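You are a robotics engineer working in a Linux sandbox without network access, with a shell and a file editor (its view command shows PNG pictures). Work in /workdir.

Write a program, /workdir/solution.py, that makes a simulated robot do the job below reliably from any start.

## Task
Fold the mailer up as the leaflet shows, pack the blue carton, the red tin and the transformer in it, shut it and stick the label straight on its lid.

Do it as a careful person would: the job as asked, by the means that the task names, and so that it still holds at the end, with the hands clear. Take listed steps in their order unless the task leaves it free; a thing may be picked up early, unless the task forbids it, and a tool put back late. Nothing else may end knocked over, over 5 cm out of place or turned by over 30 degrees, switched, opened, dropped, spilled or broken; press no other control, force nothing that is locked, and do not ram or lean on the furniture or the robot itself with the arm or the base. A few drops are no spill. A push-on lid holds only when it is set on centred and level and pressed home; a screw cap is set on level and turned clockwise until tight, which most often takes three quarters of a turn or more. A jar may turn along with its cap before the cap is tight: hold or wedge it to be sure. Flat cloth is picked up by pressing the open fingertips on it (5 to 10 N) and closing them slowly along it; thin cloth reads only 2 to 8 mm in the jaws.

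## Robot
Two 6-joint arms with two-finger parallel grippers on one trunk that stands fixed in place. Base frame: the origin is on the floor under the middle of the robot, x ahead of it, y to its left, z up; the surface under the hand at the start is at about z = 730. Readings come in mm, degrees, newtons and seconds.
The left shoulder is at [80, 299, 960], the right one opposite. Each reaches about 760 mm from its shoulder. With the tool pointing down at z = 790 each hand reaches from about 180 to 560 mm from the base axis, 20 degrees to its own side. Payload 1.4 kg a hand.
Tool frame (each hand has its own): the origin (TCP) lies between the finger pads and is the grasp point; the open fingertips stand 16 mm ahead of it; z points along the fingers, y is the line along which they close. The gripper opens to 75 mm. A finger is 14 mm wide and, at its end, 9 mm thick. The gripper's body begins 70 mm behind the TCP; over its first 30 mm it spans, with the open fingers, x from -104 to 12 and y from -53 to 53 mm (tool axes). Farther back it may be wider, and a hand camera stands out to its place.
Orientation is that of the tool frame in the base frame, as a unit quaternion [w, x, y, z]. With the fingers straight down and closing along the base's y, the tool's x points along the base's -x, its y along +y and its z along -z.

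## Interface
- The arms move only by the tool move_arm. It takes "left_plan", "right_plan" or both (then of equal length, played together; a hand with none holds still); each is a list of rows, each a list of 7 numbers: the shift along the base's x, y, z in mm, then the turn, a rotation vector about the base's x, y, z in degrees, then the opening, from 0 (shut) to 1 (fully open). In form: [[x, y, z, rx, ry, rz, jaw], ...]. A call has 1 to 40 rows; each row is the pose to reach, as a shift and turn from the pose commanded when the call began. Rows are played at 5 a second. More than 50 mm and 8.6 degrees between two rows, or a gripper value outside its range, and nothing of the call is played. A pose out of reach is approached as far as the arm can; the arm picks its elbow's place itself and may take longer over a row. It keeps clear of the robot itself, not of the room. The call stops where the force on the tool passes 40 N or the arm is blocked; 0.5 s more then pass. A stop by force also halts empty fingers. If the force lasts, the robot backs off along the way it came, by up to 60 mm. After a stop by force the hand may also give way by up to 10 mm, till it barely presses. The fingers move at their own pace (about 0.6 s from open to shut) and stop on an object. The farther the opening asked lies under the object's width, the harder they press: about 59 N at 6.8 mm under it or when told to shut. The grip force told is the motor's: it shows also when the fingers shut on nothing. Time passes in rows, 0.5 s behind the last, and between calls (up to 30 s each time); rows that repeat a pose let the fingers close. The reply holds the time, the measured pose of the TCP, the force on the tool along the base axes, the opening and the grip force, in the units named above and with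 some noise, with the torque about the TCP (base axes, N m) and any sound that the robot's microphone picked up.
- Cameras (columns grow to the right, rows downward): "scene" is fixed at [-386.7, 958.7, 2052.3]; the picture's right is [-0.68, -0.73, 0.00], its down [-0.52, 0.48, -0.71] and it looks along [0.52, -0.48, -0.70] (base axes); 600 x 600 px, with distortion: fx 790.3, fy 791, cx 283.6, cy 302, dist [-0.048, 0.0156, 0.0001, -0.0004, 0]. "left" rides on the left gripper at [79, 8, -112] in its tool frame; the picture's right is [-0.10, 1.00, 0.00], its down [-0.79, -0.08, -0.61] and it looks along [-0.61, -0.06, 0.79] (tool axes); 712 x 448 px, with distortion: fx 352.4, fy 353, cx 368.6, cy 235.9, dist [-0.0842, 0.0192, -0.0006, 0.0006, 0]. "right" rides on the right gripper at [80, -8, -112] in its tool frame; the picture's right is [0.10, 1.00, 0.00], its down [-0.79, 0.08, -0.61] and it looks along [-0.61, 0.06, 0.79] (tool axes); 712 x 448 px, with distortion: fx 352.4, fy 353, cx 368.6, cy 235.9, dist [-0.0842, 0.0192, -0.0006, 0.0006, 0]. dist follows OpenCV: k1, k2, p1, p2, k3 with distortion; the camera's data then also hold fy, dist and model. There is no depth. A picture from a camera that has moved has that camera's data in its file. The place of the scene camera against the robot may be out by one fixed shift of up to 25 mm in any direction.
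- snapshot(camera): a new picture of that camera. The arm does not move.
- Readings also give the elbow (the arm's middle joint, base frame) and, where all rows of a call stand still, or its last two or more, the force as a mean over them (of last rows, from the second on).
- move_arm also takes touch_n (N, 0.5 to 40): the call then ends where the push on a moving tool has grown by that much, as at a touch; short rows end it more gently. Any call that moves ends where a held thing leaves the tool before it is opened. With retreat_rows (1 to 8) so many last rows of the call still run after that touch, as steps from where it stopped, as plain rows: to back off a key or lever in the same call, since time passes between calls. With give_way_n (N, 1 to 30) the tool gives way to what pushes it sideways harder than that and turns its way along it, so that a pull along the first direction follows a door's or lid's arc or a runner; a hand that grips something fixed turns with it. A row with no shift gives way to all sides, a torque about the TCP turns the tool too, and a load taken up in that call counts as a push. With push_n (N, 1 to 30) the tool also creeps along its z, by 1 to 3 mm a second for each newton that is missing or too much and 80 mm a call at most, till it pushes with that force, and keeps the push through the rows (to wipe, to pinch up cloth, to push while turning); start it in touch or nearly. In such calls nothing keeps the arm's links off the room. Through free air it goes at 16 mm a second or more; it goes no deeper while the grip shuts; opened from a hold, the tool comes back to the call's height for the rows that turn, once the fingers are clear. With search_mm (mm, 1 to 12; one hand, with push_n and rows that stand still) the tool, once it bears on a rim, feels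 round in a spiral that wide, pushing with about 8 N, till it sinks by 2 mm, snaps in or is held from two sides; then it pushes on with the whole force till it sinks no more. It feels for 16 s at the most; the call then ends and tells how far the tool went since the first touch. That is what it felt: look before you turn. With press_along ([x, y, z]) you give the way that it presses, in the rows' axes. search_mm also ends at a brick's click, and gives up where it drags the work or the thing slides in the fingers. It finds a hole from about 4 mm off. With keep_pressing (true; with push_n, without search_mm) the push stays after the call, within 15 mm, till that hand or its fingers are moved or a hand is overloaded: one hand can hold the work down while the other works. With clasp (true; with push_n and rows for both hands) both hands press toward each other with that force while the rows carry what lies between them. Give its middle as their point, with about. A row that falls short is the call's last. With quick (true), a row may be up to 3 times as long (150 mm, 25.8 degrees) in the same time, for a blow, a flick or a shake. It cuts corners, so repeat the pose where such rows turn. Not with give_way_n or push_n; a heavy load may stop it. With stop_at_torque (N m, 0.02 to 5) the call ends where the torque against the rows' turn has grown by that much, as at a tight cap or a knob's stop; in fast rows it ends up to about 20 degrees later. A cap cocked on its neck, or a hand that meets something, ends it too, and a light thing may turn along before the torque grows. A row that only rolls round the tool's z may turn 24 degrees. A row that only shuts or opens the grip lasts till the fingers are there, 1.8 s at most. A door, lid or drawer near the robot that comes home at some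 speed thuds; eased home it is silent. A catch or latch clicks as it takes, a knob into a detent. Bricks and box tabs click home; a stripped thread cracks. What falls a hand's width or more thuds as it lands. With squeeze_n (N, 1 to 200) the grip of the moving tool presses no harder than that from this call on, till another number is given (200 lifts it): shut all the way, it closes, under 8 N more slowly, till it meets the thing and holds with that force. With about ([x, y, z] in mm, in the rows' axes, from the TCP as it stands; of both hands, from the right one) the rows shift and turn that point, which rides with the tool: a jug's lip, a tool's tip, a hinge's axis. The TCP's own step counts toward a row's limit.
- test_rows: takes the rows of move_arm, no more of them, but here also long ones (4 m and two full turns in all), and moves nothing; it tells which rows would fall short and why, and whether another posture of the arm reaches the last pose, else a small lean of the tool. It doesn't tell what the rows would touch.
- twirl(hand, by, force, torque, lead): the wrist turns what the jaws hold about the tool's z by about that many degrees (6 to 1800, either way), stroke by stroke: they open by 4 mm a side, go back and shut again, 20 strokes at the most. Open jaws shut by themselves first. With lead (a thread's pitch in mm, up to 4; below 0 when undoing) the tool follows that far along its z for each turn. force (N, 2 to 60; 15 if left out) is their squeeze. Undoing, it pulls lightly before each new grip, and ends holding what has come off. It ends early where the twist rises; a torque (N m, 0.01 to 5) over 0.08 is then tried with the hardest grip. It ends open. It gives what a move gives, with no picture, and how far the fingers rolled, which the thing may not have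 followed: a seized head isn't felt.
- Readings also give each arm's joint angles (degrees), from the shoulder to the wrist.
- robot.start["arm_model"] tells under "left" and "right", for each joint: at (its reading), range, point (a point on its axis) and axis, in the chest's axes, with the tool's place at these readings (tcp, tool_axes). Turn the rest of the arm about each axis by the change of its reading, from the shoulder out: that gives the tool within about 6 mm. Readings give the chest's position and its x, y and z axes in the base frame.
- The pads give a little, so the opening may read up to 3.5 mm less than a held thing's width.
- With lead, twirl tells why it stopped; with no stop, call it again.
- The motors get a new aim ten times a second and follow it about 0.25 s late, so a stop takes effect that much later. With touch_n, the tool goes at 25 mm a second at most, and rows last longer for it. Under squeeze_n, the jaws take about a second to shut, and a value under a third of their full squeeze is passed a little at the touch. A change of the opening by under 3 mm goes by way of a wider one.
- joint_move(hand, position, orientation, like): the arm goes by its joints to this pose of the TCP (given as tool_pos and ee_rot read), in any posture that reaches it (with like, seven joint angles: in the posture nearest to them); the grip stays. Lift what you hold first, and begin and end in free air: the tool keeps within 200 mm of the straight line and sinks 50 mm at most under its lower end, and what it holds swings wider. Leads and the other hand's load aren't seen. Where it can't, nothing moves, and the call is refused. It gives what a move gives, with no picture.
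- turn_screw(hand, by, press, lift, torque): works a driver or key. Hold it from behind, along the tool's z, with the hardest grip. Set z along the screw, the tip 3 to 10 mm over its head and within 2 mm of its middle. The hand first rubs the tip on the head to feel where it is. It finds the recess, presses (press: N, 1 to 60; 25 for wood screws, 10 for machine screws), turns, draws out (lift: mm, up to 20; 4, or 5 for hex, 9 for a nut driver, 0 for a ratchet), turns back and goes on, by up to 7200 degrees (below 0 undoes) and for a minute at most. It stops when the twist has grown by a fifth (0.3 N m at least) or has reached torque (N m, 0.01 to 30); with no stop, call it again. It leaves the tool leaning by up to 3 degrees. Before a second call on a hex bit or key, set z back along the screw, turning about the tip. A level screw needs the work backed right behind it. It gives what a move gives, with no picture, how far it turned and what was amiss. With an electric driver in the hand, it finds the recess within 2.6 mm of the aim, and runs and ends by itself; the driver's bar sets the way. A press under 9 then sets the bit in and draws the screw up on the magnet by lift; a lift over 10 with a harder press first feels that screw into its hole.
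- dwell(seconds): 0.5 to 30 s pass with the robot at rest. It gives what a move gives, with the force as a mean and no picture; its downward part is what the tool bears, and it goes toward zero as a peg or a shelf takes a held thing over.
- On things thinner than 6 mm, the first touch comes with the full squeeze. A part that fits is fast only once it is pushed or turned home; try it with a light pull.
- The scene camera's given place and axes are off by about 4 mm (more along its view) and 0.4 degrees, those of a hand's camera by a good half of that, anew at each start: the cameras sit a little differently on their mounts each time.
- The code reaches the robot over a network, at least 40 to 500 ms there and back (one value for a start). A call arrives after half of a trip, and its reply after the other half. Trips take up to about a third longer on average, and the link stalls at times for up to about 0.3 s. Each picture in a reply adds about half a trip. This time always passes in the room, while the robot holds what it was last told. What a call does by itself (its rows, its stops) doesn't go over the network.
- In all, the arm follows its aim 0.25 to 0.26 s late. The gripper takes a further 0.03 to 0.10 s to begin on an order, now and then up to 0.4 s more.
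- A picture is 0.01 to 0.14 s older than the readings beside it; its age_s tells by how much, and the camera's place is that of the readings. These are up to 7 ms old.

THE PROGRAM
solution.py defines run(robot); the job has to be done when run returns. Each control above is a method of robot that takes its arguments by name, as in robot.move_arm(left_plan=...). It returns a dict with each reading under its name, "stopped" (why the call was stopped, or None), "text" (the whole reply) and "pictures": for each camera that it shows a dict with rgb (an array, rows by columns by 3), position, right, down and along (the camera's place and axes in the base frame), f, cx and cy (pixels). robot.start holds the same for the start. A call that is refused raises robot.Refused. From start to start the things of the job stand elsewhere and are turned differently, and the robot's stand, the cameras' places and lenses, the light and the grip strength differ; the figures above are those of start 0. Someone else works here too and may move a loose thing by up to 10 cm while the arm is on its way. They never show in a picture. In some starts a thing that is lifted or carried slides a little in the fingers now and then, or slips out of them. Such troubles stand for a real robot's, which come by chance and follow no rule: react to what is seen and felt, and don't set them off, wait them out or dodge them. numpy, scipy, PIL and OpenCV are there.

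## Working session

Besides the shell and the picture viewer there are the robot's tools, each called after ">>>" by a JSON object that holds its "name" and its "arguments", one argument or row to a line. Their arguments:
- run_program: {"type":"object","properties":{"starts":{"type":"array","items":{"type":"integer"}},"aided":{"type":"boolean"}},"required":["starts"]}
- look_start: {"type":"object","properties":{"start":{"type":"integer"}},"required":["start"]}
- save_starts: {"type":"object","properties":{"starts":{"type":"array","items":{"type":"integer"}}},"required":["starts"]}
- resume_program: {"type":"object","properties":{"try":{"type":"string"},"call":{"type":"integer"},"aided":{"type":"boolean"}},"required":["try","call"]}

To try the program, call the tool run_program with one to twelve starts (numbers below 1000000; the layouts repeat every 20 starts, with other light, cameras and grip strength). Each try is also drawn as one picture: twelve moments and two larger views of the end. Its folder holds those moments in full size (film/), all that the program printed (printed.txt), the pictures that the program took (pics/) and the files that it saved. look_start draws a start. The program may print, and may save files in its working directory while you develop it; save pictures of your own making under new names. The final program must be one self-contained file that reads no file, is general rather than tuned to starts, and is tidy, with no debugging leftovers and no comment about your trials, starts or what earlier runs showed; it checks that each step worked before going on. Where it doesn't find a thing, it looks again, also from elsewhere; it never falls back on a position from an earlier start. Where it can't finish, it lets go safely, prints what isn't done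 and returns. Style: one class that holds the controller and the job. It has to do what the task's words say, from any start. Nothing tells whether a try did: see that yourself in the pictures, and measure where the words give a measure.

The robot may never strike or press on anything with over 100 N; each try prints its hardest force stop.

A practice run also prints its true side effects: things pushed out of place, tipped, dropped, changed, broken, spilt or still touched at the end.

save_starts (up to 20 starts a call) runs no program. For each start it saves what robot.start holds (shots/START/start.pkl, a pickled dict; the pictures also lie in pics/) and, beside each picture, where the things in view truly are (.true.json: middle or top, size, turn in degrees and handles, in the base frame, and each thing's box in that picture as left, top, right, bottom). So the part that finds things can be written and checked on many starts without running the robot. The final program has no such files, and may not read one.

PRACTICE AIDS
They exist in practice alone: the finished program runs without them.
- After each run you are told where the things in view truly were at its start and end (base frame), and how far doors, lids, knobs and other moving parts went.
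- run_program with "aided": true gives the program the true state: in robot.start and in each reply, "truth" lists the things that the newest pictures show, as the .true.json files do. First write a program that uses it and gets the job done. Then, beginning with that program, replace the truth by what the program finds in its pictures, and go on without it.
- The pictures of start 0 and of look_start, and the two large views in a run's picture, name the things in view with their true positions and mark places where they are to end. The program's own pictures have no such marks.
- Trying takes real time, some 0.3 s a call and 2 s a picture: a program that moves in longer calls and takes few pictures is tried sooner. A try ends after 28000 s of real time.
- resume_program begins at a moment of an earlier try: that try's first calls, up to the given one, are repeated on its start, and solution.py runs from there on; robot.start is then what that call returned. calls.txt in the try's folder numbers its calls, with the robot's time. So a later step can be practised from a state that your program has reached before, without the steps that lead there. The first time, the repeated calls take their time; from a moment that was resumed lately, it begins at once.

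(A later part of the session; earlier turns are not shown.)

>>> {"name": "run_program", "arguments": {
  "starts": [20,21,22,23,24,25,27,31,33,36,38,39],
  "aided": true
}}

```text
start 20: the program ran to its end; ended at 864 s after 340 calls; force stops 0; side effects: spares label is still touched; picture: runs/097_start20/film.png
truly, at the start (base frame, mm): mailer middle [377.0, 174.0, 742.0], turned -91.0 degrees; blue carton middle [608.0, 436.0, 752.0], turned -58.0 degrees; mailer inside top [381.0, 174.0, 744.0], turned -91.0 degrees; red tin middle [494.0, 436.0, 751.0], turned -180.0 degrees; transformer middle [636.0, 305.0, 752.0], turned -98.0 degrees; label middle [542.0, -103.0, 816.0], turned -91.0 degrees; mailer left front ear middle [292.0, 291.0, 742.0], turned to -0.0 degrees (shut 90.0, open 0.0); mailer right front ear middle [289.0, 59.0, 742.0], turned to -0.0 degrees (shut 90.0, open 0.0); mailer left wall top middle [379.0, 329.0, 742.0], turned to -0.0 degrees (shut 90.0, open 0.0); mailer left inner wall middle [379.0, 361.0, 742.0], turned to -0.0 degrees (shut 90.0, open 0.0); mailer left outer wall middle [379.0, 296.0, 742.0], turned to 0.0 degrees (shut 90.0, open 0.0); mailer right inner wall middle [375.0, -13.0, 742.0], turned to -0.0 degrees (shut 90.0, open 0.0); mailer right wall top middle [375.0, 19.0, 742.0], turned to -0.0 degrees (shut 90.0, open 0.0); mailer right outer wall middle [376.0, 51.0, 742.0], turned to 0.0 degrees (shut 90.0, open 0.0); mailer front wall middle [290.0, 175.0, 742.0], turned to 0.0 degrees (shut 90.0, open 0.0); mailer left back ear middle [465.0, 289.0, 742.0], turned to 0.0 degrees (shut 90.0, open 0.0)
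truly, at the end (base frame, mm): mailer middle [388.0, 173.0, 742.0], turned -86.0 degrees; label middle [350.0, 146.0, 838.0], turned -131.0 degrees; mailer right wall top middle [393.0, 83.0, 801.0], turned to 87.2 degrees (shut 90.0, open 0.0); mailer lid middle [391.0, 173.0, 798.0], turned to 94.0 degrees (shut 90.0, open 0.0); mailer tuck flap middle [333.0, 170.0, 770.0], turned to 85.0 degrees (shut 90.0, open 0.0); mailer front wall middle [326.0, 169.0, 771.0], turned to 84.9 degrees (shut 90.0, open 0.0); mailer right front ear middle [358.0, 81.0, 772.0], turned to 89.5 degrees (shut 90.0, open 0.0); mailer right lid wing middle [396.0, 91.0, 777.0], turned to 88.9 degrees (shut 90.0, open 0.0); mailer right inner wall middle [393.0, 87.0, 772.0], turned to 92.0 degrees (shut 90.0, open 0.0); mailer right outer wall middle [394.0, 80.0, 772.0], turned to 89.5 degrees (shut 90.0, open 0.0); mailer back wall middle [448.0, 177.0, 772.0], turned to 88.2 degrees (shut 90.0, open 0.0); mailer left wall top middle [382.0, 263.0, 800.0], turned to 93.2 degrees (shut 90.0, open 0.0); mailer left lid wing middle [386.0, 255.0, 777.0], turned to 91.1 degrees (shut 90.0, open 0.0); mailer left front ear middle [347.0, 261.0, 772.0], turned to 89.5 degrees (shut 90.0, open 0.0); mailer left inner wall middle [382.0, 259.0, 772.0], turned to 86.1 degrees (shut 90.0, open 0.0); mailer left outer wall middle [382.0, 267.0, 772.0], turned to 89.5 degrees (shut 90.0, open 0.0)
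truly, parts that move: mailer left front ear turns from 90 (shut) to 0 (open) degrees: -0 at the start, -13.9 to 168.1 on the way, 89.5 at the end; mailer right front ear turns from 90 (shut) to 0 (open) degrees: -0 at the start, -13.9 to 159.3 on the way, 89.5 at the end; mailer left wall top turns from 90 (shut) to 0 (open) degrees: -0 at the start, -0 to 96.4 on the way, 93.2 at the end; mailer left inner wall turns from 90 (shut) to 0 (open) degrees: -0 at the start, -0 to 111 on the way, 86.1 at the end; mailer left outer wall turns from 90 (shut) to 0 (open) degrees: 0 at the start, -1 to 90.5 on the way, 89.5 at the end; mailer right inner wall turns from 90 (shut) to 0 (open) degrees: -0 at the start, -0 to 111.3 on the way, 92 at the end; mailer right wall top turns from 90 (shut) to 0 (open) degrees: -0 at the start, -0 to 98.7 on the way, 87.2 at the end; mailer right outer wall turns from 90 (shut) to 0 (open) degrees: 0 at the start, 0 to 90.5 on the way, 89.5 at the end

start 21: the program ran to its end; ended at 565 s after 223 calls; force stops 1, the hardest at 57 N; side effects: none; picture: runs/097_start21/film.png
truly, at the start (base frame, mm): mailer middle [322.0, 124.0, 742.0], turned -91.0 degrees; blue carton middle [523.0, 427.0, 752.0], turned 141.0 degrees; mailer inside top [326.0, 124.0, 744.0], turned -91.0 degrees; red tin middle [412.0, 457.0, 751.0], turned -7.0 degrees; transformer middle [421.0, 387.0, 752.0], turned 139.0 degrees; label middle [486.0, -153.0, 816.0], turned -91.0 degrees; mailer right front ear middle [234.0, 9.0, 742.0], turned to -0.0 degrees (shut 90.0, open 0.0); mailer right outer wall middle [320.0, 1.0, 742.0], turned to 0.0 degrees (shut 90.0, open 0.0); mailer left inner wall middle [324.0, 310.0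, 742.0], turned to -0.0 degrees (shut 90.0, open 0.0); mailer right wall top middle [320.0, -31.0, 742.0], turned to -0.0 degrees (shut 90.0, open 0.0); mailer front wall middle [234.0, 125.0, 742.0], turned to 0.0 degrees (shut 90.0, open 0.0); mailer left wall top middle [324.0, 279.0, 742.0], turned to -0.0 degrees (shut 90.0, open 0.0); mailer right inner wall middle [319.0, -63.0, 742.0], turned to -0.0 degrees (shut 90.0, open 0.0); mailer right back ear middle [407.0, 7.0, 742.0], turned to 0.0 degrees (shut 90.0, open 0.0); mailer left outer wall middle [323.0, 246.0, 742.0], turned to 0.0 degrees (shut 90.0, open 0.0); packing board middle [392.0, 123.0, 735.0], turned -91.0 degrees
truly, at the end (base frame, mm): mailer middle [359.0, 122.0, 742.0], turned -91.0 degrees; blue carton middle [382.0, 155.0, 755.0], turned 90.0 degrees; mailer inside top [363.0, 122.0, 744.0], turned -91.0 degrees; red tin middle [412.0, 457.0, 751.0], turned -7.0 degrees; transformer middle [421.0, 387.0, 752.0], turned 139.0 degrees; label middle [486.0, -153.0, 816.0], turned -91.0 degrees; mailer right lid wing middle [423.0, 17.0, 859.0], turned to -0.6 degrees (shut 90.0, open 0.0); mailer right wall top middle [358.0, 31.0, 800.0], turned to 91.5 degrees (shut 90.0, open 0.0); mailer right outer wall middle [358.0, 28.0, 772.0], turned to 89.5 degrees (shut 90.0, open 0.0); mailer left outer wall middle [360.0, 215.0, 772.0], turned to 89.5 degrees (shut 90.0, open 0.0); mailer left back ear middle [395.0, 211.0, 771.0], turned to 89.5 degrees (shut 90.0, open 0.0); mailer left lid wing middle [426.0, 224.0, 859.0], turned to -1.2 degrees (shut 90.0, open 0.0); mailer left wall top middle [360.0, 212.0, 800.0], turned to 92.9 degrees (shut 90.0, open 0.0); label feeder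 middle [524.0, -154.0, 778.0], turned -91.0 degrees; mailer left inner wall middle [360.0, 208.0, 772.0], turned to 86.4 degrees (shut 90.0, open 0.0); mailer left front ear middle [326.0, 212.0, 772.0], turned to 89.5 degrees (shut 90.0, open 0.0)
truly, parts that move: mailer right front ear turns from 90 (shut) to 0 (open) degrees: -0 at the start, -13.7 to 164.6 on the way, 89.5 at the end; mailer right outer wall turns from 90 (shut) to 0 (open) degrees: 0 at the start, 0 to 90.5 on the way, 89.5 at the end; mailer left inner wall turns from 90 (shut) to 0 (open) degrees: -0 at the start, -0 to 109.8 on the way, 86.4 at the end; mailer right wall top turns from 90 (shut) to 0 (open) degrees: -0 at the start, -0 to 97.1 on the way, 91.5 at the end; mailer front wall turns from 90 (shut) to 0 (open) degrees: 0 at the start, 0 to 142.8 on the way, 86.4 at the end; mailer left wall top turns from 90 (shut) to 0 (open) degrees: -0 at the start, -0 to 98.4 on the way, 92.9 at the end; mailer right inner wall turns from 90 (shut) to 0 (open) degrees: -0 at the start, -0 to 112.6 on the way, 87.8 at the end; mailer right back ear turns from 90 (shut) to 0 (open) degrees: 0 at the start, -0.2 to 157.9 on the way, 89.5 at the end

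start 22: the program ran to its end; ended at 787 s after 283 calls; force stops 0; side effects: none; picture: runs/097_start22/film.png
truly, at the start (base frame, mm): mailer middle [324.0, 65.0, 742.0], turned -90.0 degrees; blue carton middle [536.0, 388.0, 752.0], turned 103.0 degrees; mailer inside top [328.0, 65.0, 744.0], turned -90.0 degrees; red tin middle [633.0, 372.0, 746.0], turned 26.0 degrees; transformer middle [583.0, 181.0, 752.0], turned -119.0 degrees; label middle [492.0, -210.0, 816.0], turned -90.0 degrees; cable reeler supply drum middle [70.0, 680.0, 1030.0], turned to -0.0 degrees (shut 0.0, open 360.0); mailer right front ear middle [237.0, -51.0, 742.0], turned to -0.0 degrees (shut 90.0, open 0.0); mailer right outer wall middle [324.0, -58.0, 742.0], turned to 0.0 degrees (shut 90.0, open 0.0); mailer right wall top middle [324.0, -90.0, 742.0], turned to -0.0 degrees (shut 90.0, open 0.0); mailer right inner wall middle [324.0, -122.0, 742.0], turned to -0.0 degrees (shut 90.0, open 0.0); mailer front wall middle [236.0, 65.0, 742.0], turned to 0.0 degrees (shut 90.0, open 0.0); mailer right back ear middle [411.0, -51.0, 742.0], turned to 0.0 degrees (shut 90.0, open 0.0); packing board middle [394.0, 65.0, 735.0], turned -90.0 degrees; mailer back wall middle [412.0, 65.0, 742.0], turned to -0.0 degrees (shut 90.0, open 0.0); mailer left front ear middle [237.0, 181.0, 742.0], turned to -0.0 degrees (shut 90.0, open 0.0)
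truly, at the end (base frame, mm): mailer middle [349.0, 56.0, 742.0], turned -86.0 degrees; blue carton middle [373.0, 98.0, 755.0], turned 10.0 degrees; mailer inside top [353.0, 56.0, 744.0], turned -86.0 degrees; red tin middle [375.0, 25.0, 754.0], turned -5.0 degrees; transformer middle [583.0, 181.0, 752.0], turned -119.0 degrees; label middle [492.0, -210.0, 816.0], turned -90.0 degrees; mailer left lid wing middle [407.0, 164.0, 859.0], turned to 1.5 degrees (shut 90.0, open 0.0); mailer right lid wing middle [424.0, -42.0, 859.0], turned to 0.0 degrees (shut 90.0, open 0.0); mailer left back ear middle [377.0, 149.0, 772.0], turned to 89.5 degrees (shut 90.0, open 0.0); mailer lid middle [416.0, 61.0, 858.0], turned to 1.4 degrees (shut 90.0, open 0.0); mailer right wall top middle [356.0, -34.0, 801.0], turned to 88.5 degrees (shut 90.0, open 0.0); mailer left wall top middle [342.0, 146.0, 800.0], turned to 92.7 degrees (shut 90.0, open 0.0); mailer left outer wall middle [342.0, 149.0, 772.0], turned to 89.5 degrees (shut 90.0, open 0.0); mailer tuck flap middle [420.0, 61.0, 940.0], turned to -0.0 degrees (shut 90.0, open 0.0); mailer left inner wall middle [343.0, 142.0, 772.0], turned to 86.6 degrees (shut 90.0, open 0.0); mailer right outer wall middle [356.0, -37.0, 772.0], turned to 89.5 degrees (shut 90.0, open 0.0)
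truly, parts that move: cable reeler supply drum turns from 0 (shut) to 360 (open) degrees: -0 at the start, -0 to -0 on the way, -0 at the end; mailer right front ear turns from 90 (shut) to 0 (open) degrees: -0 at the start, -11.6 to 164 on the way, 89.5 at the end; mailer right outer wall turns from 90 (shut) to 0 (open) degrees: 0 at the start, 0 to 90.5 on the way, 89.5 at the end; mailer right wall top turns from 90 (shut) to 0 (open) degrees: -0 at the start, -0 to 95.3 on the way, 88.5 at the end; mailer right inner wall turns from 90 (shut) to 0 (open) degrees: -0 at the start, -0 to 107.3 on the way, 90.8 at the end; mailer front wall turns from 90 (shut) to 0 (open) degrees: 0 at the start, 0 to 141.9 on the way, 85.2 at the end; mailer right back ear turns from 90 (shut) to 0 (open) degrees: 0 at the start, 0 to 155.2 on the way, 89.5 at the end; mailer back wall turns from 90 (shut) to 0 (open) degrees: -0 at the start, -0 to 120.5 on the way, 85.5 at the end

start 23: the program ran to its end; ended at 725 s after 282 calls; force stops 0; side effects: none; picture: runs/097_start23/film.png
truly, at the start (base frame, mm): mailer middle [422.0, 54.0, 742.0], turned -89.0 degrees; blue carton middle [658.0, 344.0, 752.0], turned -112.0 degrees; mailer inside top [426.0, 54.0, 744.0], turned -89.0 degrees; red tin middle [689.0, 246.0, 751.0], turned 155.0 degrees; transformer middle [472.0, 356.0, 752.0], turned 133.0 degrees; label middle [595.0, -218.0, 816.0], turned -89.0 degrees; mailer right front ear middle [337.0, -63.0, 742.0], turned to -0.0 degrees (shut 90.0, open 0.0); mailer front wall middle [334.0, 53.0, 742.0], turned to 0.0 degrees (shut 90.0, open 0.0); mailer left front ear middle [333.0, 169.0, 742.0], turned to -0.0 degrees (shut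 90.0, open 0.0); mailer left inner wall middle [419.0, 241.0, 742.0], turned to -0.0 degrees (shut 90.0, open 0.0); mailer right outer wall middle [424.0, -68.0, 742.0], turned to 0.0 degrees (shut 90.0, open 0.0); mailer left wall top middle [419.0, 209.0, 742.0], turned to -0.0 degrees (shut 90.0, open 0.0); mailer right wall top middle [425.0, -100.0, 742.0], turned to -0.0 degrees (shut 90.0, open 0.0); mailer left outer wall middle [420.0, 177.0, 742.0], turned to 0.0 degrees (shut 90.0, open 0.0); mailer right inner wall middle [425.0, -132.0, 742.0], turned to -0.0 degrees (shut 90.0, open 0.0); mailer right back ear middle [511.0, -60.0, 742.0], turned to 0.0 degrees (shut 90.0, open 0.0)
truly, at the end (base frame, mm): mailer middle [429.0, 46.0, 742.0], turned -88.0 degrees; blue carton middle [451.0, 85.0, 755.0], turned -89.0 degrees; mailer inside top [433.0, 46.0, 744.0], turned -88.0 degrees; red tin middle [455.0, 11.0, 754.0], turned 155.0 degrees; transformer middle [397.0, 16.0, 755.0], turned 91.0 degrees; label middle [595.0, -218.0, 816.0], turned -89.0 degrees; mailer left front ear middle [391.0, 135.0, 772.0], turned to 89.5 degrees (shut 90.0, open 0.0); mailer left wall top middle [426.0, 136.0, 800.0], turned to 92.8 degrees (shut 90.0, open 0.0); mailer right lid wing middle [499.0, -55.0, 859.0], turned to -0.1 degrees (shut 90.0, open 0.0); mailer left outer wall middle [426.0, 140.0, 772.0], turned to 89.5 degrees (shut 90.0, open 0.0); mailer left inner wall middle [426.0, 133.0, 772.0], turned to 86.5 degrees (shut 90.0, open 0.0); mailer right wall top middle [431.0, -44.0, 800.0], turned to 91.2 degrees (shut 90.0, open 0.0); mailer left lid wing middle [493.0, 152.0, 859.0], turned to -1.1 degrees (shut 90.0, open 0.0); mailer left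 back ear middle [460.0, 137.0, 772.0], turned to 89.5 degrees (shut 90.0, open 0.0); mailer right outer wall middle [431.0, -47.0, 772.0], turned to 89.5 degrees (shut 90.0, open 0.0); mailer right front ear middle [397.0, -45.0, 772.0], turned to 89.5 degrees (shut 90.0, open 0.0)
truly, parts that move: mailer right front ear turns from 90 (shut) to 0 (open) degrees: -0 at the start, -15.2 to 162.3 on the way, 89.5 at the end; mailer front wall turns from 90 (shut) to 0 (open) degrees: 0 at the start, 0 to 143.6 on the way, 86.2 at the end; mailer left front ear turns from 90 (shut) to 0 (open) degrees: -0 at the start, -15.2 to 165.6 on the way, 89.5 at the end; mailer left inner wall turns from 90 (shut) to 0 (open) degrees: -0 at the start, -0 to 111 on the way, 86.5 at the end; mailer right outer wall turns from 90 (shut) to 0 (open) degrees: 0 at the start, 0 to 90.5 on the way, 89.5 at the end; mailer left wall top turns from 90 (shut) to 0 (open) degrees: -0 at the start, -0 to 98 on the way, 92.8 at the end; mailer right wall top turns from 90 (shut) to 0 (open) degrees: -0 at the start, -0 to 98.2 on the way, 91.2 at the end; mailer left outer wall turns from 90 (shut) to 0 (open) degrees: 0 at the start, 0 to 90.5 on the way, 89.5 at the end

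start 24: the program ran to its end; ended at 850 s after 340 calls; force stops 0; side effects: none; picture: runs/097_start24/film.png
truly, at the start (base frame, mm): mailer middle [374.0, 165.0, 742.0], turned -90.0 degrees; blue carton middle [579.0, 379.0, 752.0], turned 161.0 degrees; mailer inside top [378.0, 165.0, 744.0], turned -90.0 degrees; red tin middle [667.0, 456.0, 749.0], turned 16.0 degrees; transformer middle [441.0, 494.0, 752.0], turned 135.0 degrees; label middle [542.0, -110.0, 816.0], turned -90.0 degrees; mailer left front ear middle [287.0, 281.0, 742.0], turned to -0.0 degrees (shut 90.0, open 0.0); mailer left wall top middle [374.0, 320.0, 742.0], turned to -0.0 degrees (shut 90.0, open 0.0); mailer left outer wall middle [374.0, 287.0, 742.0], turned to 0.0 degrees (shut 90.0, open 0.0); mailer left inner wall middle [374.0, 352.0, 742.0], turned to -0.0 degrees (shut 90.0, open 0.0); mailer front wall middle [286.0, 165.0, 742.0], turned to 0.0 degrees (shut 90.0, open 0.0); mailer left back ear middle [461.0, 281.0, 742.0], turned to 0.0 degrees (shut 90.0, open 0.0); packing board middle [444.0, 165.0, 735.0], turned -90.0 degrees; mailer back wall middle [462.0, 165.0, 742.0], turned to -0.0 degrees (shut 90.0, open 0.0); mailer right front ear middle [287.0, 49.0, 742.0], turned to -0.0 degrees (shut 90.0, open 0.0); mailer left lid wing middle [550.0, 268.0, 742.0], turned to 0.0 degrees (shut 90.0, open 0.0)
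truly, at the end (base frame, mm): mailer middle [383.0, 164.0, 742.0], turned -85.0 degrees; label middle [386.0, 144.0, 800.0], turned -85.0 degrees; mailer left wall top middle [376.0, 254.0, 800.0], turned to 92.6 degrees (shut 90.0, open 0.0); mailer left front ear middle [340.0, 251.0, 772.0], turned to 89.5 degrees (shut 90.0, open 0.0); mailer left outer wall middle [375.0, 258.0, 772.0], turned to 89.5 degrees (shut 90.0, open 0.0); mailer left lid wing middle [376.0, 246.0, 777.0], turned to 91.2 degrees (shut 90.0, open 0.0); mailer left inner wall middle [376.0, 250.0, 772.0], turned to 86.7 degrees (shut 90.0, open 0.0); mailer lid middle [383.0, 164.0, 798.0], turned to 91.0 degrees (shut 90.0, open 0.0); mailer front wall middle [321.0, 159.0, 771.0], turned to 84.8 degrees (shut 90.0, open 0.0); mailer tuck flap middle [327.0, 160.0, 770.0], turned to 88.4 degrees (shut 90.0, open 0.0); mailer back wall middle [441.0, 169.0, 772.0], turned to 91.3 degrees (shut 90.0, open 0.0); mailer right wall top middle [390.0, 74.0, 801.0], turned to 87.9 degrees (shut 90.0, open 0.0); packing board middle [444.0, 165.0, 735.0], turned -90.0 degrees; mailer right lid wing middle [389.0, 82.0, 777.0], turned to 88.9 degrees (shut 90.0, open 0.0); mailer right front ear middle [355.0, 72.0, 772.0], turned to 89.5 degrees (shut 90.0, open 0.0); mailer right inner wall middle [390.0, 78.0, 772.0], turned to 91.4 degrees (shut 90.0, open 0.0)
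truly, parts that move: mailer left front ear turns from 90 (shut) to 0 (open) degrees: -0 at the start, -16.3 to 167.6 on the way, 89.5 at the end; mailer left wall top turns from 90 (shut) to 0 (open) degrees: -0 at the start, -0 to 97.8 on the way, 92.6 at the end; mailer left outer wall turns from 90 (shut) to 0 (open) degrees: 0 at the start, -0.9 to 90.5 on the way, 89.5 at the end; mailer left inner wall turns from 90 (shut) to 0 (open) degrees: -0 at the start, -0 to 99.6 on the way, 86.7 at the end; mailer front wall turns from 90 (shut) to 0 (open) degrees: 0 at the start, 0 to 143.8 on the way, 84.8 at the end; mailer left back ear turns from 90 (shut) to 0 (open) degrees: 0 at the start, -1.4 to 160.8 on the way, 89.5 at the end; mailer back wall turns from 90 (shut) to 0 (open) degrees: -0 at the start, -0 to 134.4 on the way, 91.3 at the end; mailer right front ear turns from 90 (shut) to 0 (open) degrees: -0 at the start, -16.3 to 157.7 on the way, 89.5 at the end

start 25: the simulator could not run this start; take another

start 27: the program ran to its end; ended at 896 s after 377 calls; force stops 0; side effects: none; picture: runs/097_start27/film.png
truly, at the start (base frame, mm): mailer middle [325.0, 71.0, 742.0], turned -90.0 degrees; blue carton middle [372.0, 384.0, 752.0], turned 138.0 degrees; mailer inside top [329.0, 71.0, 744.0], turned -90.0 degrees; red tin middle [474.0, 295.0, 751.0], turned -3.0 degrees; transformer middle [623.0, 374.0, 748.0], turned 20.0 degrees; label middle [494.0, -203.0, 816.0], turned -90.0 degrees; mailer right front ear middle [239.0, -45.0, 742.0], turned to -0.0 degrees (shut 90.0, open 0.0); mailer right outer wall middle [325.0, -51.0, 742.0], turned to 0.0 degrees (shut 90.0, open 0.0); mailer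 right wall top middle [325.0, -84.0, 742.0], turned to -0.0 degrees (shut 90.0, open 0.0); mailer right inner wall middle [325.0, -115.0, 742.0], turned to -0.0 degrees (shut 90.0, open 0.0); mailer front wall middle [237.0, 71.0, 742.0], turned to 0.0 degrees (shut 90.0, open 0.0); mailer right back ear middle [412.0, -45.0, 742.0], turned to 0.0 degrees (shut 90.0, open 0.0); packing board middle [395.0, 71.0, 735.0], turned -90.0 degrees; mailer back wall middle [413.0, 71.0, 742.0], turned to -0.0 degrees (shut 90.0, open 0.0); mailer left inner wall middle [325.0, 258.0, 742.0], turned to -0.0 degrees (shut 90.0, open 0.0); mailer left wall top middle [325.0, 226.0, 742.0], turned to -0.0 degrees (shut 90.0, open 0.0)
truly, at the end (base frame, mm): mailer middle [304.0, 87.0, 742.0], turned -94.0 degrees; transformer middle [273.0, 56.0, 755.0], turned -2.0 degrees; label middle [294.0, 67.0, 849.0], turned -94.0 degrees; mailer left lid wing middle [307.0, 170.0, 816.0], turned to 89.1 degrees (shut 90.0, open 0.0); mailer left wall top middle [310.0, 177.0, 801.0], turned to 90.3 degrees (shut 90.0, open 0.0); mailer right lid wing middle [296.0, 5.0, 816.0], turned to 88.0 degrees (shut 90.0, open 0.0); mailer right wall top middle [299.0, -3.0, 801.0], turned to 86.3 degrees (shut 90.0, open 0.0); mailer left outer wall middle [310.0, 181.0, 772.0], turned to 89.5 degrees (shut 90.0, open 0.0); mailer left front ear middle [274.0, 179.0, 773.0], turned to 89.5 degrees (shut 90.0, open 0.0); mailer right outer wall middle [299.0, -6.0, 772.0], turned to 89.5 degrees (shut 90.0, open 0.0); mailer left inner wall middle [310.0, 173.0, 772.0], turned to 89.0 degrees (shut 90.0, open 0.0); mailer right front ear middle [263.0, -1.0, 773.0], turned to 89.5 degrees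 (shut 90.0, open 0.0); mailer right inner wall middle [299.0, 1.0, 772.0], turned to 92.9 degrees (shut 90.0, open 0.0); mailer tuck flap middle [248.0, 91.0, 881.0], turned to -7.7 degrees (shut 90.0, open 0.0); mailer lid middle [314.0, 87.0, 833.0], turned to 54.7 degrees (shut 90.0, open 0.0); mailer front wall middle [243.0, 91.0, 771.0], turned to 84.7 degrees (shut 90.0, open 0.0)
truly, parts that move: mailer right front ear turns from 90 (shut) to 0 (open) degrees: -0 at the start, -9.1 to 164.6 on the way, 89.5 at the end; mailer right outer wall turns from 90 (shut) to 0 (open) degrees: 0 at the start, 0 to 90.5 on the way, 89.5 at the end; mailer right wall top turns from 90 (shut) to 0 (open) degrees: -0 at the start, -0 to 94 on the way, 86.3 at the end; mailer right inner wall turns from 90 (shut) to 0 (open) degrees: -0 at the start, -0 to 103.4 on the way, 92.9 at the end; mailer front wall turns from 90 (shut) to 0 (open) degrees: 0 at the start, 0 to 140.7 on the way, 84.7 at the end; mailer right back ear turns from 90 (shut) to 0 (open) degrees: 0 at the start, -0.6 to 157.7 on the way, 89.5 at the end; mailer back wall turns from 90 (shut) to 0 (open) degrees: -0 at the start, -0 to 134.6 on the way, 91.3 at the end; mailer left inner wall turns from 90 (shut) to 0 (open) degrees: -0 at the start, -0 to 104.6 on the way, 89 at the end

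start 31: the simulator could not run this start; take another

start 33: the program ran to its end; ended at 556 s after 231 calls; force stops 0; side effects: none; picture: runs/097_start33/film.png
truly, at the start (base frame, mm): mailer middle [374.0, 115.0, 742.0], turned -90.0 degrees; blue carton middle [670.0, 416.0, 749.0], turned -171.0 degrees; mailer inside top [378.0, 115.0, 744.0], turned -90.0 degrees; red tin middle [514.0, 347.0, 751.0], turned 151.0 degrees; transformer middle [449.0, 460.0, 752.0], turned 172.0 degrees; label middle [542.0, -160.0, 816.0], turned -90.0 degrees; mailer left inner wall middle [374.0, 302.0, 742.0], turned to -0.0 degrees (shut 90.0, open 0.0); mailer right front ear middle [287.0, -1.0, 742.0], turned to -0.0 degrees (shut 90.0, open 0.0); mailer left wall top middle [374.0, 270.0, 742.0], turned to -0.0 degrees (shut 90.0, open 0.0); mailer left front ear middle [287.0, 231.0, 742.0], turned to -0.0 degrees (shut 90.0, open 0.0); mailer right outer wall middle [374.0, -8.0, 742.0], turned to 0.0 degrees (shut 90.0, open 0.0); mailer left outer wall middle [374.0, 238.0, 742.0], turned to 0.0 degrees (shut 90.0, open 0.0); mailer right wall top middle [374.0, -40.0, 742.0], turned to -0.0 degrees (shut 90.0, open 0.0); mailer right inner wall middle [374.0, -72.0, 742.0], turned to -0.0 degrees (shut 90.0, open 0.0); mailer front wall middle [286.0, 115.0, 742.0], turned to 0.0 degrees (shut 90.0, open 0.0); mailer left back ear middle [461.0, 231.0, 742.0], turned to 0.0 degrees (shut 90.0, open 0.0)
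truly, at the end (base frame, mm): mailer middle [381.0, 109.0, 742.0], turned -88.0 degrees; blue carton middle [672.0, 416.0, 749.0], turned -174.0 degrees; mailer inside top [385.0, 110.0, 744.0], turned -88.0 degrees; red tin middle [514.0, 345.0, 751.0], turned 152.0 degrees; transformer middle [449.0, 460.0, 752.0], turned 172.0 degrees; label middle [542.0, -160.0, 816.0], turned -90.0 degrees; mailer right lid wing middle [453.0, 8.0, 859.0], turned to -0.8 degrees (shut 90.0, open 0.0); mailer right wall top middle [384.0, 19.0, 801.0], turned to 86.9 degrees (shut 90.0, open 0.0); mailer right outer wall middle [385.0, 16.0, 772.0], turned to 89.5 degrees (shut 90.0, open 0.0); mailer right front ear middle [349.0, 18.0, 772.0], turned to 89.5 degrees (shut 90.0, open 0.0); mailer right inner wall middle [384.0, 23.0, 772.0], turned to 92.3 degrees (shut 90.0, open 0.0); mailer left lid wing middle [446.0, 215.0, 859.0], turned to -1.2 degrees (shut 90.0, open 0.0); mailer tuck flap middle [455.0, 112.0, 940.0], turned to -0.0 degrees (shut 90.0, open 0.0); mailer lid middle [449.0, 112.0, 858.0], turned to -0.5 degrees (shut 90.0, open 0.0); label feeder middle [580.0, -160.0, 778.0], turned -90.0 degrees; mailer left back ear middle [413.0, 201.0, 772.0], turned to 89.5 degrees (shut 90.0, open 0.0)
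truly, parts that move: mailer left inner wall turns from 90 (shut) to 0 (open) degrees: -0 at the start, -0 to 109.6 on the way, 87.9 at the end; mailer right front ear turns from 90 (shut) to 0 (open) degrees: -0 at the start, -8.9 to 161.1 on the way, 89.5 at the end; mailer left wall top turns from 90 (shut) to 0 (open) degrees: -0 at the start, -0 to 92.6 on the way, 91.4 at the end; mailer left front ear turns from 90 (shut) to 0 (open) degrees: -0 at the start, -8.9 to 163.6 on the way, 89.5 at the end; mailer right outer wall turns from 90 (shut) to 0 (open) degrees: 0 at the start, 0 to 90.5 on the way, 89.5 at the end; mailer left outer wall turns from 90 (shut) to 0 (open) degrees: 0 at the start, -1.1 to 90.5 on the way, 89.5 at the end; mailer right wall top turns from 90 (shut) to 0 (open) degrees: -0 at the start, -0 to 93.9 on the way, 86.9 at the end; mailer right inner wall turns from 90 (shut) to 0 (open) degrees: -0 at the start, -0 to 112.2 on the way, 92.3 at the end

start 36: the program ran to its end; ended at 278 s after 112 calls; force stops 0; side effects: spares box is still touched; picture: runs/097_start36/film.png
truly, at the start (base frame, mm): mailer middle [329.0, 50.0, 742.0], turned -90.0 degrees; blue carton middle [479.0, 251.0, 752.0], turned 97.0 degrees; mailer inside top [333.0, 50.0, 744.0], turned -90.0 degrees; red tin middle [593.0, 385.0, 751.0], turned -98.0 degrees; transformer middle [447.0, 359.0, 752.0], turned -27.0 degrees; label middle [495.0, -226.0, 816.0], turned -90.0 degrees; mailer right front ear middle [241.0, -65.0, 742.0], turned to -0.0 degrees (shut 90.0, open 0.0); mailer right outer wall middle [328.0, -72.0, 742.0], turned to 0.0 degrees (shut 90.0, open 0.0); mailer right wall top middle [328.0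, -105.0, 742.0], turned to -0.0 degrees (shut 90.0, open 0.0); cable reeler supply drum middle [70.0, 680.0, 1030.0], turned to 0.0 degrees (shut 0.0, open 360.0); mailer right inner wall middle [327.0, -136.0, 742.0], turned to -0.0 degrees (shut 90.0, open 0.0); mailer front wall middle [241.0, 51.0, 742.0], turned to 0.0 degrees (shut 90.0, open 0.0); mailer right back ear middle [415.0, -66.0, 742.0], turned to 0.0 degrees (shut 90.0, open 0.0); packing board middle [399.0, 50.0, 735.0], turned -90.0 degrees; mailer back wall middle [417.0, 50.0, 742.0], turned to -0.0 degrees (shut 90.0, open 0.0); mailer left front ear middle [243.0, 167.0, 742.0], turned to -0.0 degrees (shut 90.0, open 0.0)
truly, at the end (base frame, mm): mailer middle [333.0, 52.0, 742.0], turned -84.0 degrees; blue carton middle [481.0, 242.0, 752.0], turned 97.0 degrees; mailer inside top [337.0, 52.0, 744.0], turned -84.0 degrees; red tin middle [593.0, 385.0, 751.0], turned -98.0 degrees; transformer middle [447.0, 359.0, 752.0], turned -27.0 degrees; label middle [495.0, -226.0, 816.0], turned -90.0 degrees; mailer front wall middle [272.0, 46.0, 771.0], turned to 85.2 degrees (shut 90.0, open 0.0); mailer left front ear middle [258.0, 161.0, 770.0], turned to -6.0 degrees (shut 90.0, open 0.0); mailer left outer wall middle [321.0, 174.0, 743.0], turned to 0.2 degrees (shut 90.0, open 0.0); mailer back wall middle [398.0, 58.0, 771.0], turned to 76.8 degrees (shut 90.0, open 0.0); mailer left wall top middle [318.0, 206.0, 743.0], turned to 0.8 degrees (shut 90.0, open 0.0); packing board middle [399.0, 50.0, 735.0], turned -90.0 degrees; mailer left back ear middle [387.0, 174.0, 769.0], turned to -1.1 degrees (shut 90.0, open 0.0); mailer left inner wall middle [315.0, 238.0, 743.0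], turned to 0.0 degrees (shut 90.0, open 0.0); mailer lid middle [417.0, 60.0, 855.0], turned to 0.8 degrees (shut 90.0, open 0.0); mailer left lid wing middle [407.0, 163.0, 856.0], turned to 0.4 degrees (shut 90.0, open 0.0)
truly, parts that move: mailer right front ear turns from 90 (shut) to 0 (open) degrees: -0 at the start, -18.3 to -0 on the way, -6.1 at the end; mailer right outer wall turns from 90 (shut) to 0 (open) degrees: 0 at the start, 0 to 0.1 on the way, 0 at the end; mailer right wall top turns from 90 (shut) to 0 (open) degrees: -0 at the start, -0 to -0 on the way, 0 at the end; cable reeler supply drum turns from 0 (shut) to 360 (open) degrees: 0 at the start, 0 to 0 on the way, 0 at the end; mailer right inner wall turns from 90 (shut) to 0 (open) degrees: -0 at the start, -0 to 0.1 on the way, 0 at the end; mailer front wall turns from 90 (shut) to 0 (open) degrees: 0 at the start, 0 to 144.6 on the way, 85.2 at the end; mailer right back ear turns from 90 (shut) to 0 (open) degrees: 0 at the start, -1 to 28.5 on the way, 28.5 at the end; mailer back wall turns from 90 (shut) to 0 (open) degrees: -0 at the start, -0 to 135 on the way, 76.8 at the end

start 38: the program ran to its end; ended at 878 s after 304 calls; force stops 0; side effects: none; picture: runs/097_start38/film.png
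truly, at the start (base frame, mm): mailer middle [425.0, 63.0, 742.0], turned -89.0 degrees; blue carton middle [640.0, 410.0, 752.0], turned 12.0 degrees; mailer inside top [429.0, 63.0, 744.0], turned -89.0 degrees; red tin middle [619.0, 256.0, 751.0], turned 62.0 degrees; transformer middle [696.0, 200.0, 752.0], turned -66.0 degrees; label middle [600.0, -208.0, 816.0], turned -89.0 degrees; cable reeler supply drum middle [170.0, 680.0, 1030.0], turned to 0.1 degrees (shut 0.0, open 360.0); mailer right front ear middle [341.0, -55.0, 742.0], turned to -0.0 degrees (shut 90.0, open 0.0); mailer front wall middle [337.0, 61.0, 742.0], turned to 0.0 degrees (shut 90.0, open 0.0); mailer right outer wall middle [428.0, -59.0, 742.0], turned to 0.0 degrees (shut 90.0, open 0.0); mailer right wall top middle [429.0, -92.0, 742.0], turned to -0.0 degrees (shut 90.0, open 0.0); mailer right inner wall middle [429.0, -124.0, 742.0], turned to -0.0 degrees (shut 90.0, open 0.0); mailer right back ear middle [514.0, -51.0, 742.0], turned to 0.0 degrees (shut 90.0, open 0.0); mailer left front ear middle [335.0, 177.0, 742.0], turned to -0.0 degrees (shut 90.0, open 0.0); packing board middle [495.0, 65.0, 735.0], turned -89.0 degrees; mailer back wall middle [513.0, 65.0, 742.0], turned to -0.0 degrees (shut 90.0, open 0.0)
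truly, at the end (base frame, mm): mailer middle [433.0, 59.0, 742.0], turned -88.0 degrees; blue carton middle [455.0, 99.0, 755.0], turned -74.0 degrees; mailer inside top [437.0, 60.0, 744.0], turned -88.0 degrees; red tin middle [459.0, 25.0, 754.0], turned 61.0 degrees; transformer middle [404.0, 28.0, 755.0], turned -88.0 degrees; label middle [600.0, -208.0, 816.0], turned -89.0 degrees; mailer left front ear middle [394.0, 148.0, 772.0], turned to 89.5 degrees (shut 90.0, open 0.0); mailer left wall top middle [429.0, 150.0, 800.0], turned to 92.6 degrees (shut 90.0, open 0.0); mailer right lid wing middle [504.0, -41.0, 859.0], turned to 0.0 degrees (shut 90.0, open 0.0); mailer left outer wall middle [429.0, 153.0, 772.0], turned to 89.5 degrees (shut 90.0, open 0.0); mailer left inner wall middle [429.0, 146.0, 772.0], turned to 86.7 degrees (shut 90.0, open 0.0); mailer right wall top middle [436.0, -31.0, 801.0], turned to 90.2 degrees (shut 90.0, open 0.0); mailer left lid wing middle [496.0, 165.0, 859.0], turned to -1.2 degrees (shut 90.0, open 0.0); mailer left back ear middle [464.0, 151.0, 772.0], turned to 89.5 degrees (shut 90.0, open 0.0); mailer right outer wall middle [436.0, -34.0, 772.0], turned to 89.5 degrees (shut 90.0, open 0.0); mailer right front ear middle [402.0, -32.0, 772.0], turned to 89.5 degrees (shut 90.0, open 0.0)
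truly, parts that move: cable reeler supply drum turns from 0 (shut) to 360 (open) degrees: 0.1 at the start, 0.1 to 0.1 on the way, 0.1 at the end; mailer right front ear turns from 90 (shut) to 0 (open) degrees: -0 at the start, -14.5 to 162.3 on the way, 89.5 at the end; mailer front wall turns from 90 (shut) to 0 (open) degrees: 0 at the start, 0 to 143.2 on the way, 86.2 at the end; mailer right outer wall turns from 90 (shut) to 0 (open) degrees: 0 at the start, 0 to 90.5 on the way, 89.5 at the end; mailer right wall top turns from 90 (shut) to 0 (open) degrees: -0 at the start, -0 to 98.7 on the way, 90.2 at the end; mailer right inner wall turns from 90 (shut) to 0 (open) degrees: -0 at the start, -0 to 111.6 on the way, 89.1 at the end; mailer right back ear turns from 90 (shut) to 0 (open) degrees: 0 at the start, -0.4 to 157.6 on the way, 89.5 at the end; mailer left front ear turns from 90 (shut) to 0 (open) degrees: -0 at the start, -14.5 to 164.8 on the way, 89.5 at the end

start 39: the program ran to its end; ended at 831 s after 329 calls; force stops 0; side effects: none; picture: runs/097_start39/film.png
truly, at the start (base frame, mm): mailer middle [372.0, 172.0, 742.0], turned -90.0 degrees; blue carton middle [612.0, 353.0, 752.0], turned -47.0 degrees; mailer inside top [376.0, 172.0, 744.0], turned -90.0 degrees; red tin middle [491.0, 373.0, 751.0], turned 141.0 degrees; transformer middle [393.0, 452.0, 752.0], turned 134.0 degrees; label middle [539.0, -104.0, 816.0], turned -90.0 degrees; mailer right front ear middle [285.0, 56.0, 742.0], turned to -0.0 degrees (shut 90.0, open 0.0); mailer right inner wall middle [371.0, -15.0, 742.0], turned to -0.0 degrees (shut 90.0, open 0.0); mailer right wall top middle [371.0, 17.0, 742.0],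 turned to -0.0 degrees (shut 90.0, open 0.0); mailer right outer wall middle [371.0, 49.0, 742.0], turned to 0.0 degrees (shut 90.0, open 0.0); mailer left front ear middle [285.0, 288.0, 742.0], turned to -0.0 degrees (shut 90.0, open 0.0); mailer front wall middle [284.0, 172.0, 742.0], turned to 0.0 degrees (shut 90.0, open 0.0); mailer left inner wall middle [372.0, 358.0, 742.0], turned to -0.0 degrees (shut 90.0, open 0.0); mailer left wall top middle [372.0, 326.0, 742.0], turned to -0.0 degrees (shut 90.0, open 0.0); mailer right back ear middle [458.0, 55.0, 742.0], turned to 0.0 degrees (shut 90.0, open 0.0); mailer left outer wall middle [372.0, 294.0, 742.0], turned to 0.0 degrees (shut 90.0, open 0.0)
truly, at the end (base frame, mm): mailer middle [373.0, 172.0, 742.0], turned -90.0 degrees; label middle [371.0, 153.0, 800.0], turned -89.0 degrees; mailer left wall top middle [373.0, 262.0, 800.0], turned to 93.4 degrees (shut 90.0, open 0.0); mailer left front ear middle [338.0, 262.0, 772.0], turned to 89.5 degrees (shut 90.0, open 0.0); mailer left lid wing middle [373.0, 254.0, 777.0], turned to 90.1 degrees (shut 90.0, open 0.0); mailer left outer wall middle [373.0, 266.0, 772.0], turned to 89.5 degrees (shut 90.0, open 0.0); mailer lid middle [374.0, 172.0, 798.0], turned to 91.0 degrees (shut 90.0, open 0.0); mailer front wall middle [312.0, 172.0, 771.0], turned to 85.1 degrees (shut 90.0, open 0.0); mailer back wall middle [432.0, 172.0, 772.0], turned to 91.3 degrees (shut 90.0, open 0.0); mailer right wall top middle [374.0, 82.0, 800.0], turned to 93.6 degrees (shut 90.0, open 0.0); packing board middle [442.0, 171.0, 735.0], turned -90.0 degrees; mailer right lid wing middle [374.0, 90.0, 777.0], turned to 88.9 degrees (shut 90.0, open 0.0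); mailer right front ear middle [339.0, 82.0, 772.0], turned to 89.5 degrees (shut 90.0, open 0.0); mailer right inner wall middle [374.0, 86.0, 772.0], turned to 85.7 degrees (shut 90.0, open 0.0); mailer right outer wall middle [374.0, 78.0, 772.0], turned to 89.5 degrees (shut 90.0, open 0.0); label feeder middle [577.0, -104.0, 778.0], turned -90.0 degrees
truly, parts that move: mailer right front ear turns from 90 (shut) to 0 (open) degrees: -0 at the start, -17.9 to 158.9 on the way, 89.5 at the end; mailer right inner wall turns from 90 (shut) to 0 (open) degrees: -0 at the start, -0 to 112.1 on the way, 85.7 at the end; mailer right wall top turns from 90 (shut) to 0 (open) degrees: -0 at the start, -0 to 98.9 on the way, 93.6 at the end; mailer right outer wall turns from 90 (shut) to 0 (open) degrees: 0 at the start, 0 to 90.5 on the way, 89.5 at the end; mailer left front ear turns from 90 (shut) to 0 (open) degrees: -0 at the start, -17.9 to 167.8 on the way, 89.5 at the end; mailer front wall turns from 90 (shut) to 0 (open) degrees: 0 at the start, 0 to 144.5 on the way, 85.1 at the end; mailer left inner wall turns from 90 (shut) to 0 (open) degrees: -0 at the start, -0 to 102.2 on the way, 85.9 at the end; mailer left wall top turns from 90 (shut) to 0 (open) degrees: -0 at the start, -0 to 98.2 on the way, 93.4 at the end
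```

```bash
cd /workdir; ls runs | grep 097; for s in 20 21 22 23 24 25 27 31 33 36 38 39; do echo "--- $s"; grep -h "FAILED\|DONE\|^real" runs/097_start$s/log.txt | cut -c1-260; done; grep "== step" runs/097_start24/log.txt
```

```text
097_start20
097_start21
097_start22
097_start23
097_start24
097_start25
097_start27
097_start31
097_start33
097_start36
097_start38
097_start39
--- 20
FAILED Failed('the label does not lie straight in its place') check:868 < stick_label:1524 < work:1664 < main:1675 < run:1668
real 1777 s
--- 21
FAILED Failed('stopped in row 6 (left hand): the force on the tool passed its limit at 57 N (the readings are from after the stop); the commanded pose is now the measured one') play:364 < move:302 < move:1624 < go:274 < pick:1383 < pack:1428
real 1236 s
--- 22
FAILED Failed('the transformer could not be packed') check:868 < pack:1432 < pack_goods:1443 < work:1664 < main:1675 < run:1668
real 1791 s
--- 23
FAILED Failed('the transformer was not found') find_good:1345 < pack:1431 < pack_goods:1443 < work:1664 < main:1675 < run:1668
real 1563 s
--- 24
DONE clock 849.6
real 1733 s
--- 25
DONE clock 933.6
real 2118 s
--- 27
FAILED Failed('the lid came open again') check:868 < stick_label:1522 < work:1664 < main:1675 < run:1668
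real 1971 s
--- 31
FAILED Failed('the label does not lie straight in its place') check:868 < stick_label:1524 < work:1664 < main:1675 < run:1668
real 2029 s
--- 33
FAILED Failed('the blue carton could not be packed') check:868 < pack:1432 < pack_goods:1443 < work:1664 < main:1675 < run:1668
real 1310 s
--- 36
FAILED Failed('the right back ear did not stay in') secure_ear:1052 < fold_right_ears:1187 < work:1664 < main:1675 < run:1668
real 558 s
--- 38
FAILED Failed('the transformer was not found') find_good:1345 < pack:1431 < pack_goods:1443 < work:1664 < main:1675 < run:1668
real 1763 s
--- 39
DONE clock 830.5
real 1668 s
== step 0 finding the mailer call 0 clock 0 real 0
== step 1 the front wall call 42 clock 71 real 147
== step 2 the back wall call 62 clock 135 real 262
== step 3 the right ears call 74 clock 183 real 359
== step 4 the right wall call 88 clock 219 real 427
== step 5 the left wall call 130 clock 326 real 643
== step 6 packing the goods call 170 clock 454 real 935
== step 7 the lid's wings call 260 clock 657 real 1429
== step 8 the tuck flap call 273 clock 687 real 1488
== step 9 shutting the lid call 284 clock 710 real 1531
== step 10 the label call 300 clock 741 real 1582
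```

```bash
cd /workdir; ls runs/097_start25 runs/097_start31; cat runs/097_start25/printed.txt | tail -5; tail -3 runs/097_start25/calls.txt | cut -c1-300; du -sh runs/097_start2[45]; df -h . | tail -1; free -m | head -2; for s in 20 31; do echo "--- $s"; sed -n '/step 10/,$p' runs/097_start$s/log.txt | grep -v "look l\|look r" | cut -c1-150; done
```

```text
runs/097_start25:
log.txt
pics
printed.txt
solution.py
step1.pkl
step10.pkl
step11.pkl
step2.pkl
step3.pkl
step4.pkl
step5.pkl
step6.pkl
step7.pkl
step8.pkl
step9.pkl
views

runs/097_start31:
log.txt
pics
printed.txt
solution.py
step1.pkl
step10.pkl
step2.pkl
step3.pkl
step4.pkl
step5.pkl
step6.pkl
step7.pkl
step8.pkl
step9.pkl
views
76M	runs/097_start24
81M	runs/097_start25
/dev/vda        252G  3.3G   78G   5% /
               total        used        free      shared  buff/cache   available
Mem:            3987         347        3290          13         576        3639
--- 20
== step 10 the label call 302 clock 757 real 1601
  peek #12 r6
#303 see_label:2 r e(1,-1,0) F(3,1,0) w75.4
  fit labe [ 133.1 -286.4   75. ] [-1.1  0.   0. ] q 0.98 err [-1.2 -4.   0. ] -0
#305 take_label:11 r e(-1,0,0) F(-1,-2,2) w30.2
#306 take_label:12 r e(-0,1,-1) F(-2,-1,2) w30.2
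#307 take_label:12 r e(-0,1,-1) F(-1,-2,2) w30.2
#308 take_label:13 labe(544,-103,823 y-91 t0) r e(-3,1,-5) F(-1,1,1) w0.0
#309 take_label:14 labe(505,-103,879 y-90 t37) r e(-1,-1,0) F(2,2,-2) w0.0
#310 label_in_hand:3 labe(394,152,869 y-89 t47) r e(-0,2,-2) F(-1,-0,0) w0.0
#311 label_in_hand:4 l e(-2,4,-0) F(-3,0,-1) w0.0
  fit labe [  6.4 -18.4 127.1] [ 1.2  0.  44.3] q 0.89 err [ 2.9  0.2 -0.9] 0
#313 label_in_hand:8 l e(1,0,0) F(-2,-1,-2) w0.0
#314 lay_label:9 labe(404,151,838 y-87 t45) r e(-1,2,3) F(2,4,0) w0.0
#315 lay_label:9 labe(405,153,843 y-87 t46) r e(-1,1,1) F(0,-2,-0) w0.0
#316 lay_label:9 labe(404,152,841 y-87 t46) r e(-1,1,1) F(1,2,-0) w0.0
#317 lay_label:11 labe(394,152,812 y-86 t1) r e(-1,-0,-1) F(1,3,1) w0.0
#318 lay_label:12 labe(391,151,811 y-86 t11) r e(-0,1,1) F(0,0,-1) w15.3
#319 lay_label:13 labe(366,149,821 y-87 t26) r e(0,-1,3) F(1,0,-2) w15.3
#320 lay_label:14 labe(351,-53,881 y-84 t88) r e(-0,1,1) F(-4,-1,-1) w74.7
#321 locate:3 labe(348,-54,881 y-87 t90) l e(1,1,1) F(-0,-0,-1) w74.6 r e(-0,1,0) F(1,0,1) w74.7
  located [397.3 176.8   3.7] err [ 1.3  0.1 -0.6] n 363 
#324 press_label:5 labe(268,-275,955 y-139 t81) r e(-1,-1,-0) F(2,0,1) w74.7
#325 press_label:6 labe(265,-263,953 y-176 t90) l e(3,-0,0) F(-3,1,-1) w0.0
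#327 press_label:8 labe(267,-263,953 y-175 t90) l e(1,-0,2) F(1,-0,-1) w0.0
#329 press_label:8 l e(1,1,1) F(4,-1,-1) w26.1
#331 press_label:8 l e(-1,-1,3) F(0,1,-2) w51.9
#332 press_label:10 l e(-0,-0,2) F(-1,-0,-1) w51.9
#333 locate:3 labe(348,-42,883 y-87 t90) l e(-0,0,0) F(-0,0,-0) w74.9 r e(-0,1,0) F(3,2,1) w74.7
  located [397.6 174.2   3.6] err [ 1.6 -2.4 -0.7] n 354 
  support 0.84 against {'lid': 80}
#336 see_label:2 labe(351,146,839 y-136 t59) r e(1,1,-2) F(-4,-3,-0) w74.7
  fit labe [ 1.  18.2 60. ] [31.7  0.   0. ] q 0.27 err [ 38.5  42.9 -37. ] -14
FAILED Failed('the label does not lie straight in its place') check:868 < stick_label:1524 < work:1664 < main:1675 < run:1668
real 1777 s
--- 31
== step 10 the label call 324 clock 868 real 1735
#325 see_label:2 r e(-0,-0,-0) F(-5,-1,-1) w75.0
  fit labe [ 117.3 -276.6   75. ] [0.2 0.  0. ] q 0.99 err [ 1.3 -2.3  0. ] 0
#327 take_label:11 r e(2,1,1) F(-2,-1,2) w30.7
#328 take_label:12 r e(2,2,1) F(-1,-0,1) w30.7
#329 take_label:12 r e(-0,-0,-0) F(-0,-1,0) w30.7
#330 take_label:12 r e(0,0,1) F(-1,-0,0) w30.7
#331 take_label:13 labe(491,-222,824 y-90 t0) r e(-2,0,-3) F(3,1,0) w0.0
#332 take_label:14 labe(452,-222,881 y-89 t37) r e(-1,-1,0) F(1,0,-1) w0.0
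#333 label_in_hand:3 labe(355,25,873 y-90 t47) r e(0,0,-1) F(1,-0,0) w0.0
#334 label_in_hand:4 l e(1,1,-1) F(-3,2,-2) w0.2
  fit labe [  3.1 -22.3 125.9] [ 0.7  0.  44.5] q 0.84 err [ 2.1 -2.9 -6.1] 1
#336 label_in_hand:8 l e(-1,-1,-1) F(2,-0,0) w0.2
#337 lay_label:9 labe(365,28,848 y-86 t46) r e(1,2,-2) F(0,0,1) w0.0
#338 lay_label:9 labe(365,29,844 y-86 t46) r e(2,2,-1) F(-1,-2,1) w0.0
#339 lay_label:9 r e(1,2,-1) F(-2,-2,1) w0.0
#340 lay_label:11 labe(358,31,813 y-86 t2) r e(0,-1,-0) F(0,-1,2) w0.0
#341 lay_label:12 labe(355,30,810 y-86 t11) r e(0,-1,3) F(-1,0,-1) w15.2
#342 lay_label:13 labe(327,26,823 y-86 t30) r e(1,-0,2) F(0,-1,-2) w15.2
#343 lay_label:14 labe(311,-181,884 y-87 t90) r e(1,1,-0) F(-0,-1,0) w74.8
#344 locate:3 l e(-0,-1,-1) F(-1,0,-0) w74.4 r e(-0,1,-0) F(-2,-0,-0) w74.8
  located [356.5  45.6   4.1] err [ 1.6  0.4 -0.2] n 429 
#347 press_label:5 labe(254,-270,955 y117 t82) r e(-1,-1,1) F(-2,0,-2) w74.8
#348 press_label:6 labe(261,-265,954 y158 t90) l e(1,-0,-1) F(-4,2,0) w0.0
#350 press_label:8 labe(260,-266,955 y117 t90) l e(-0,-1,1) F(-1,-0,-2) w0.0
#352 press_label:8 l e(1,1,2) F(1,-0,-2) w25.9
#354 press_label:8 l e(-0,0,1) F(0,0,-2) w52.1
#355 press_label:10 l e(1,0,2) F(-1,-1,-2) w52.1
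#356 locate:3 labe(316,-195,878 y-148 t95) l e(-1,-1,0) F(1,-1,0) w75.2 r e(1,1,1) F(3,0,1) w74.8
  located [356.8  46.2   4.5] err [1.8 0.9 0.1] n 388 
  support 0.82 against {'lid': 80}
#359 see_label:2 labe(320,50,845 y151 t75) r e(0,-1,-1) F(-3,-4,-1) w74.8
  fit labe [-10.1  23.3  60. ] [-29.2   0.    0. ] q 0.36 err [ 21.9  16.4 -44. ] -0
FAILED Failed('the label does not lie straight in its place') check:868 < stick_label:1524 < work:1664 < main:1675 < run:1668
real 2029 stail: cannot open 'runs/097_start25/calls.txt' for reading: No such file or directory
```

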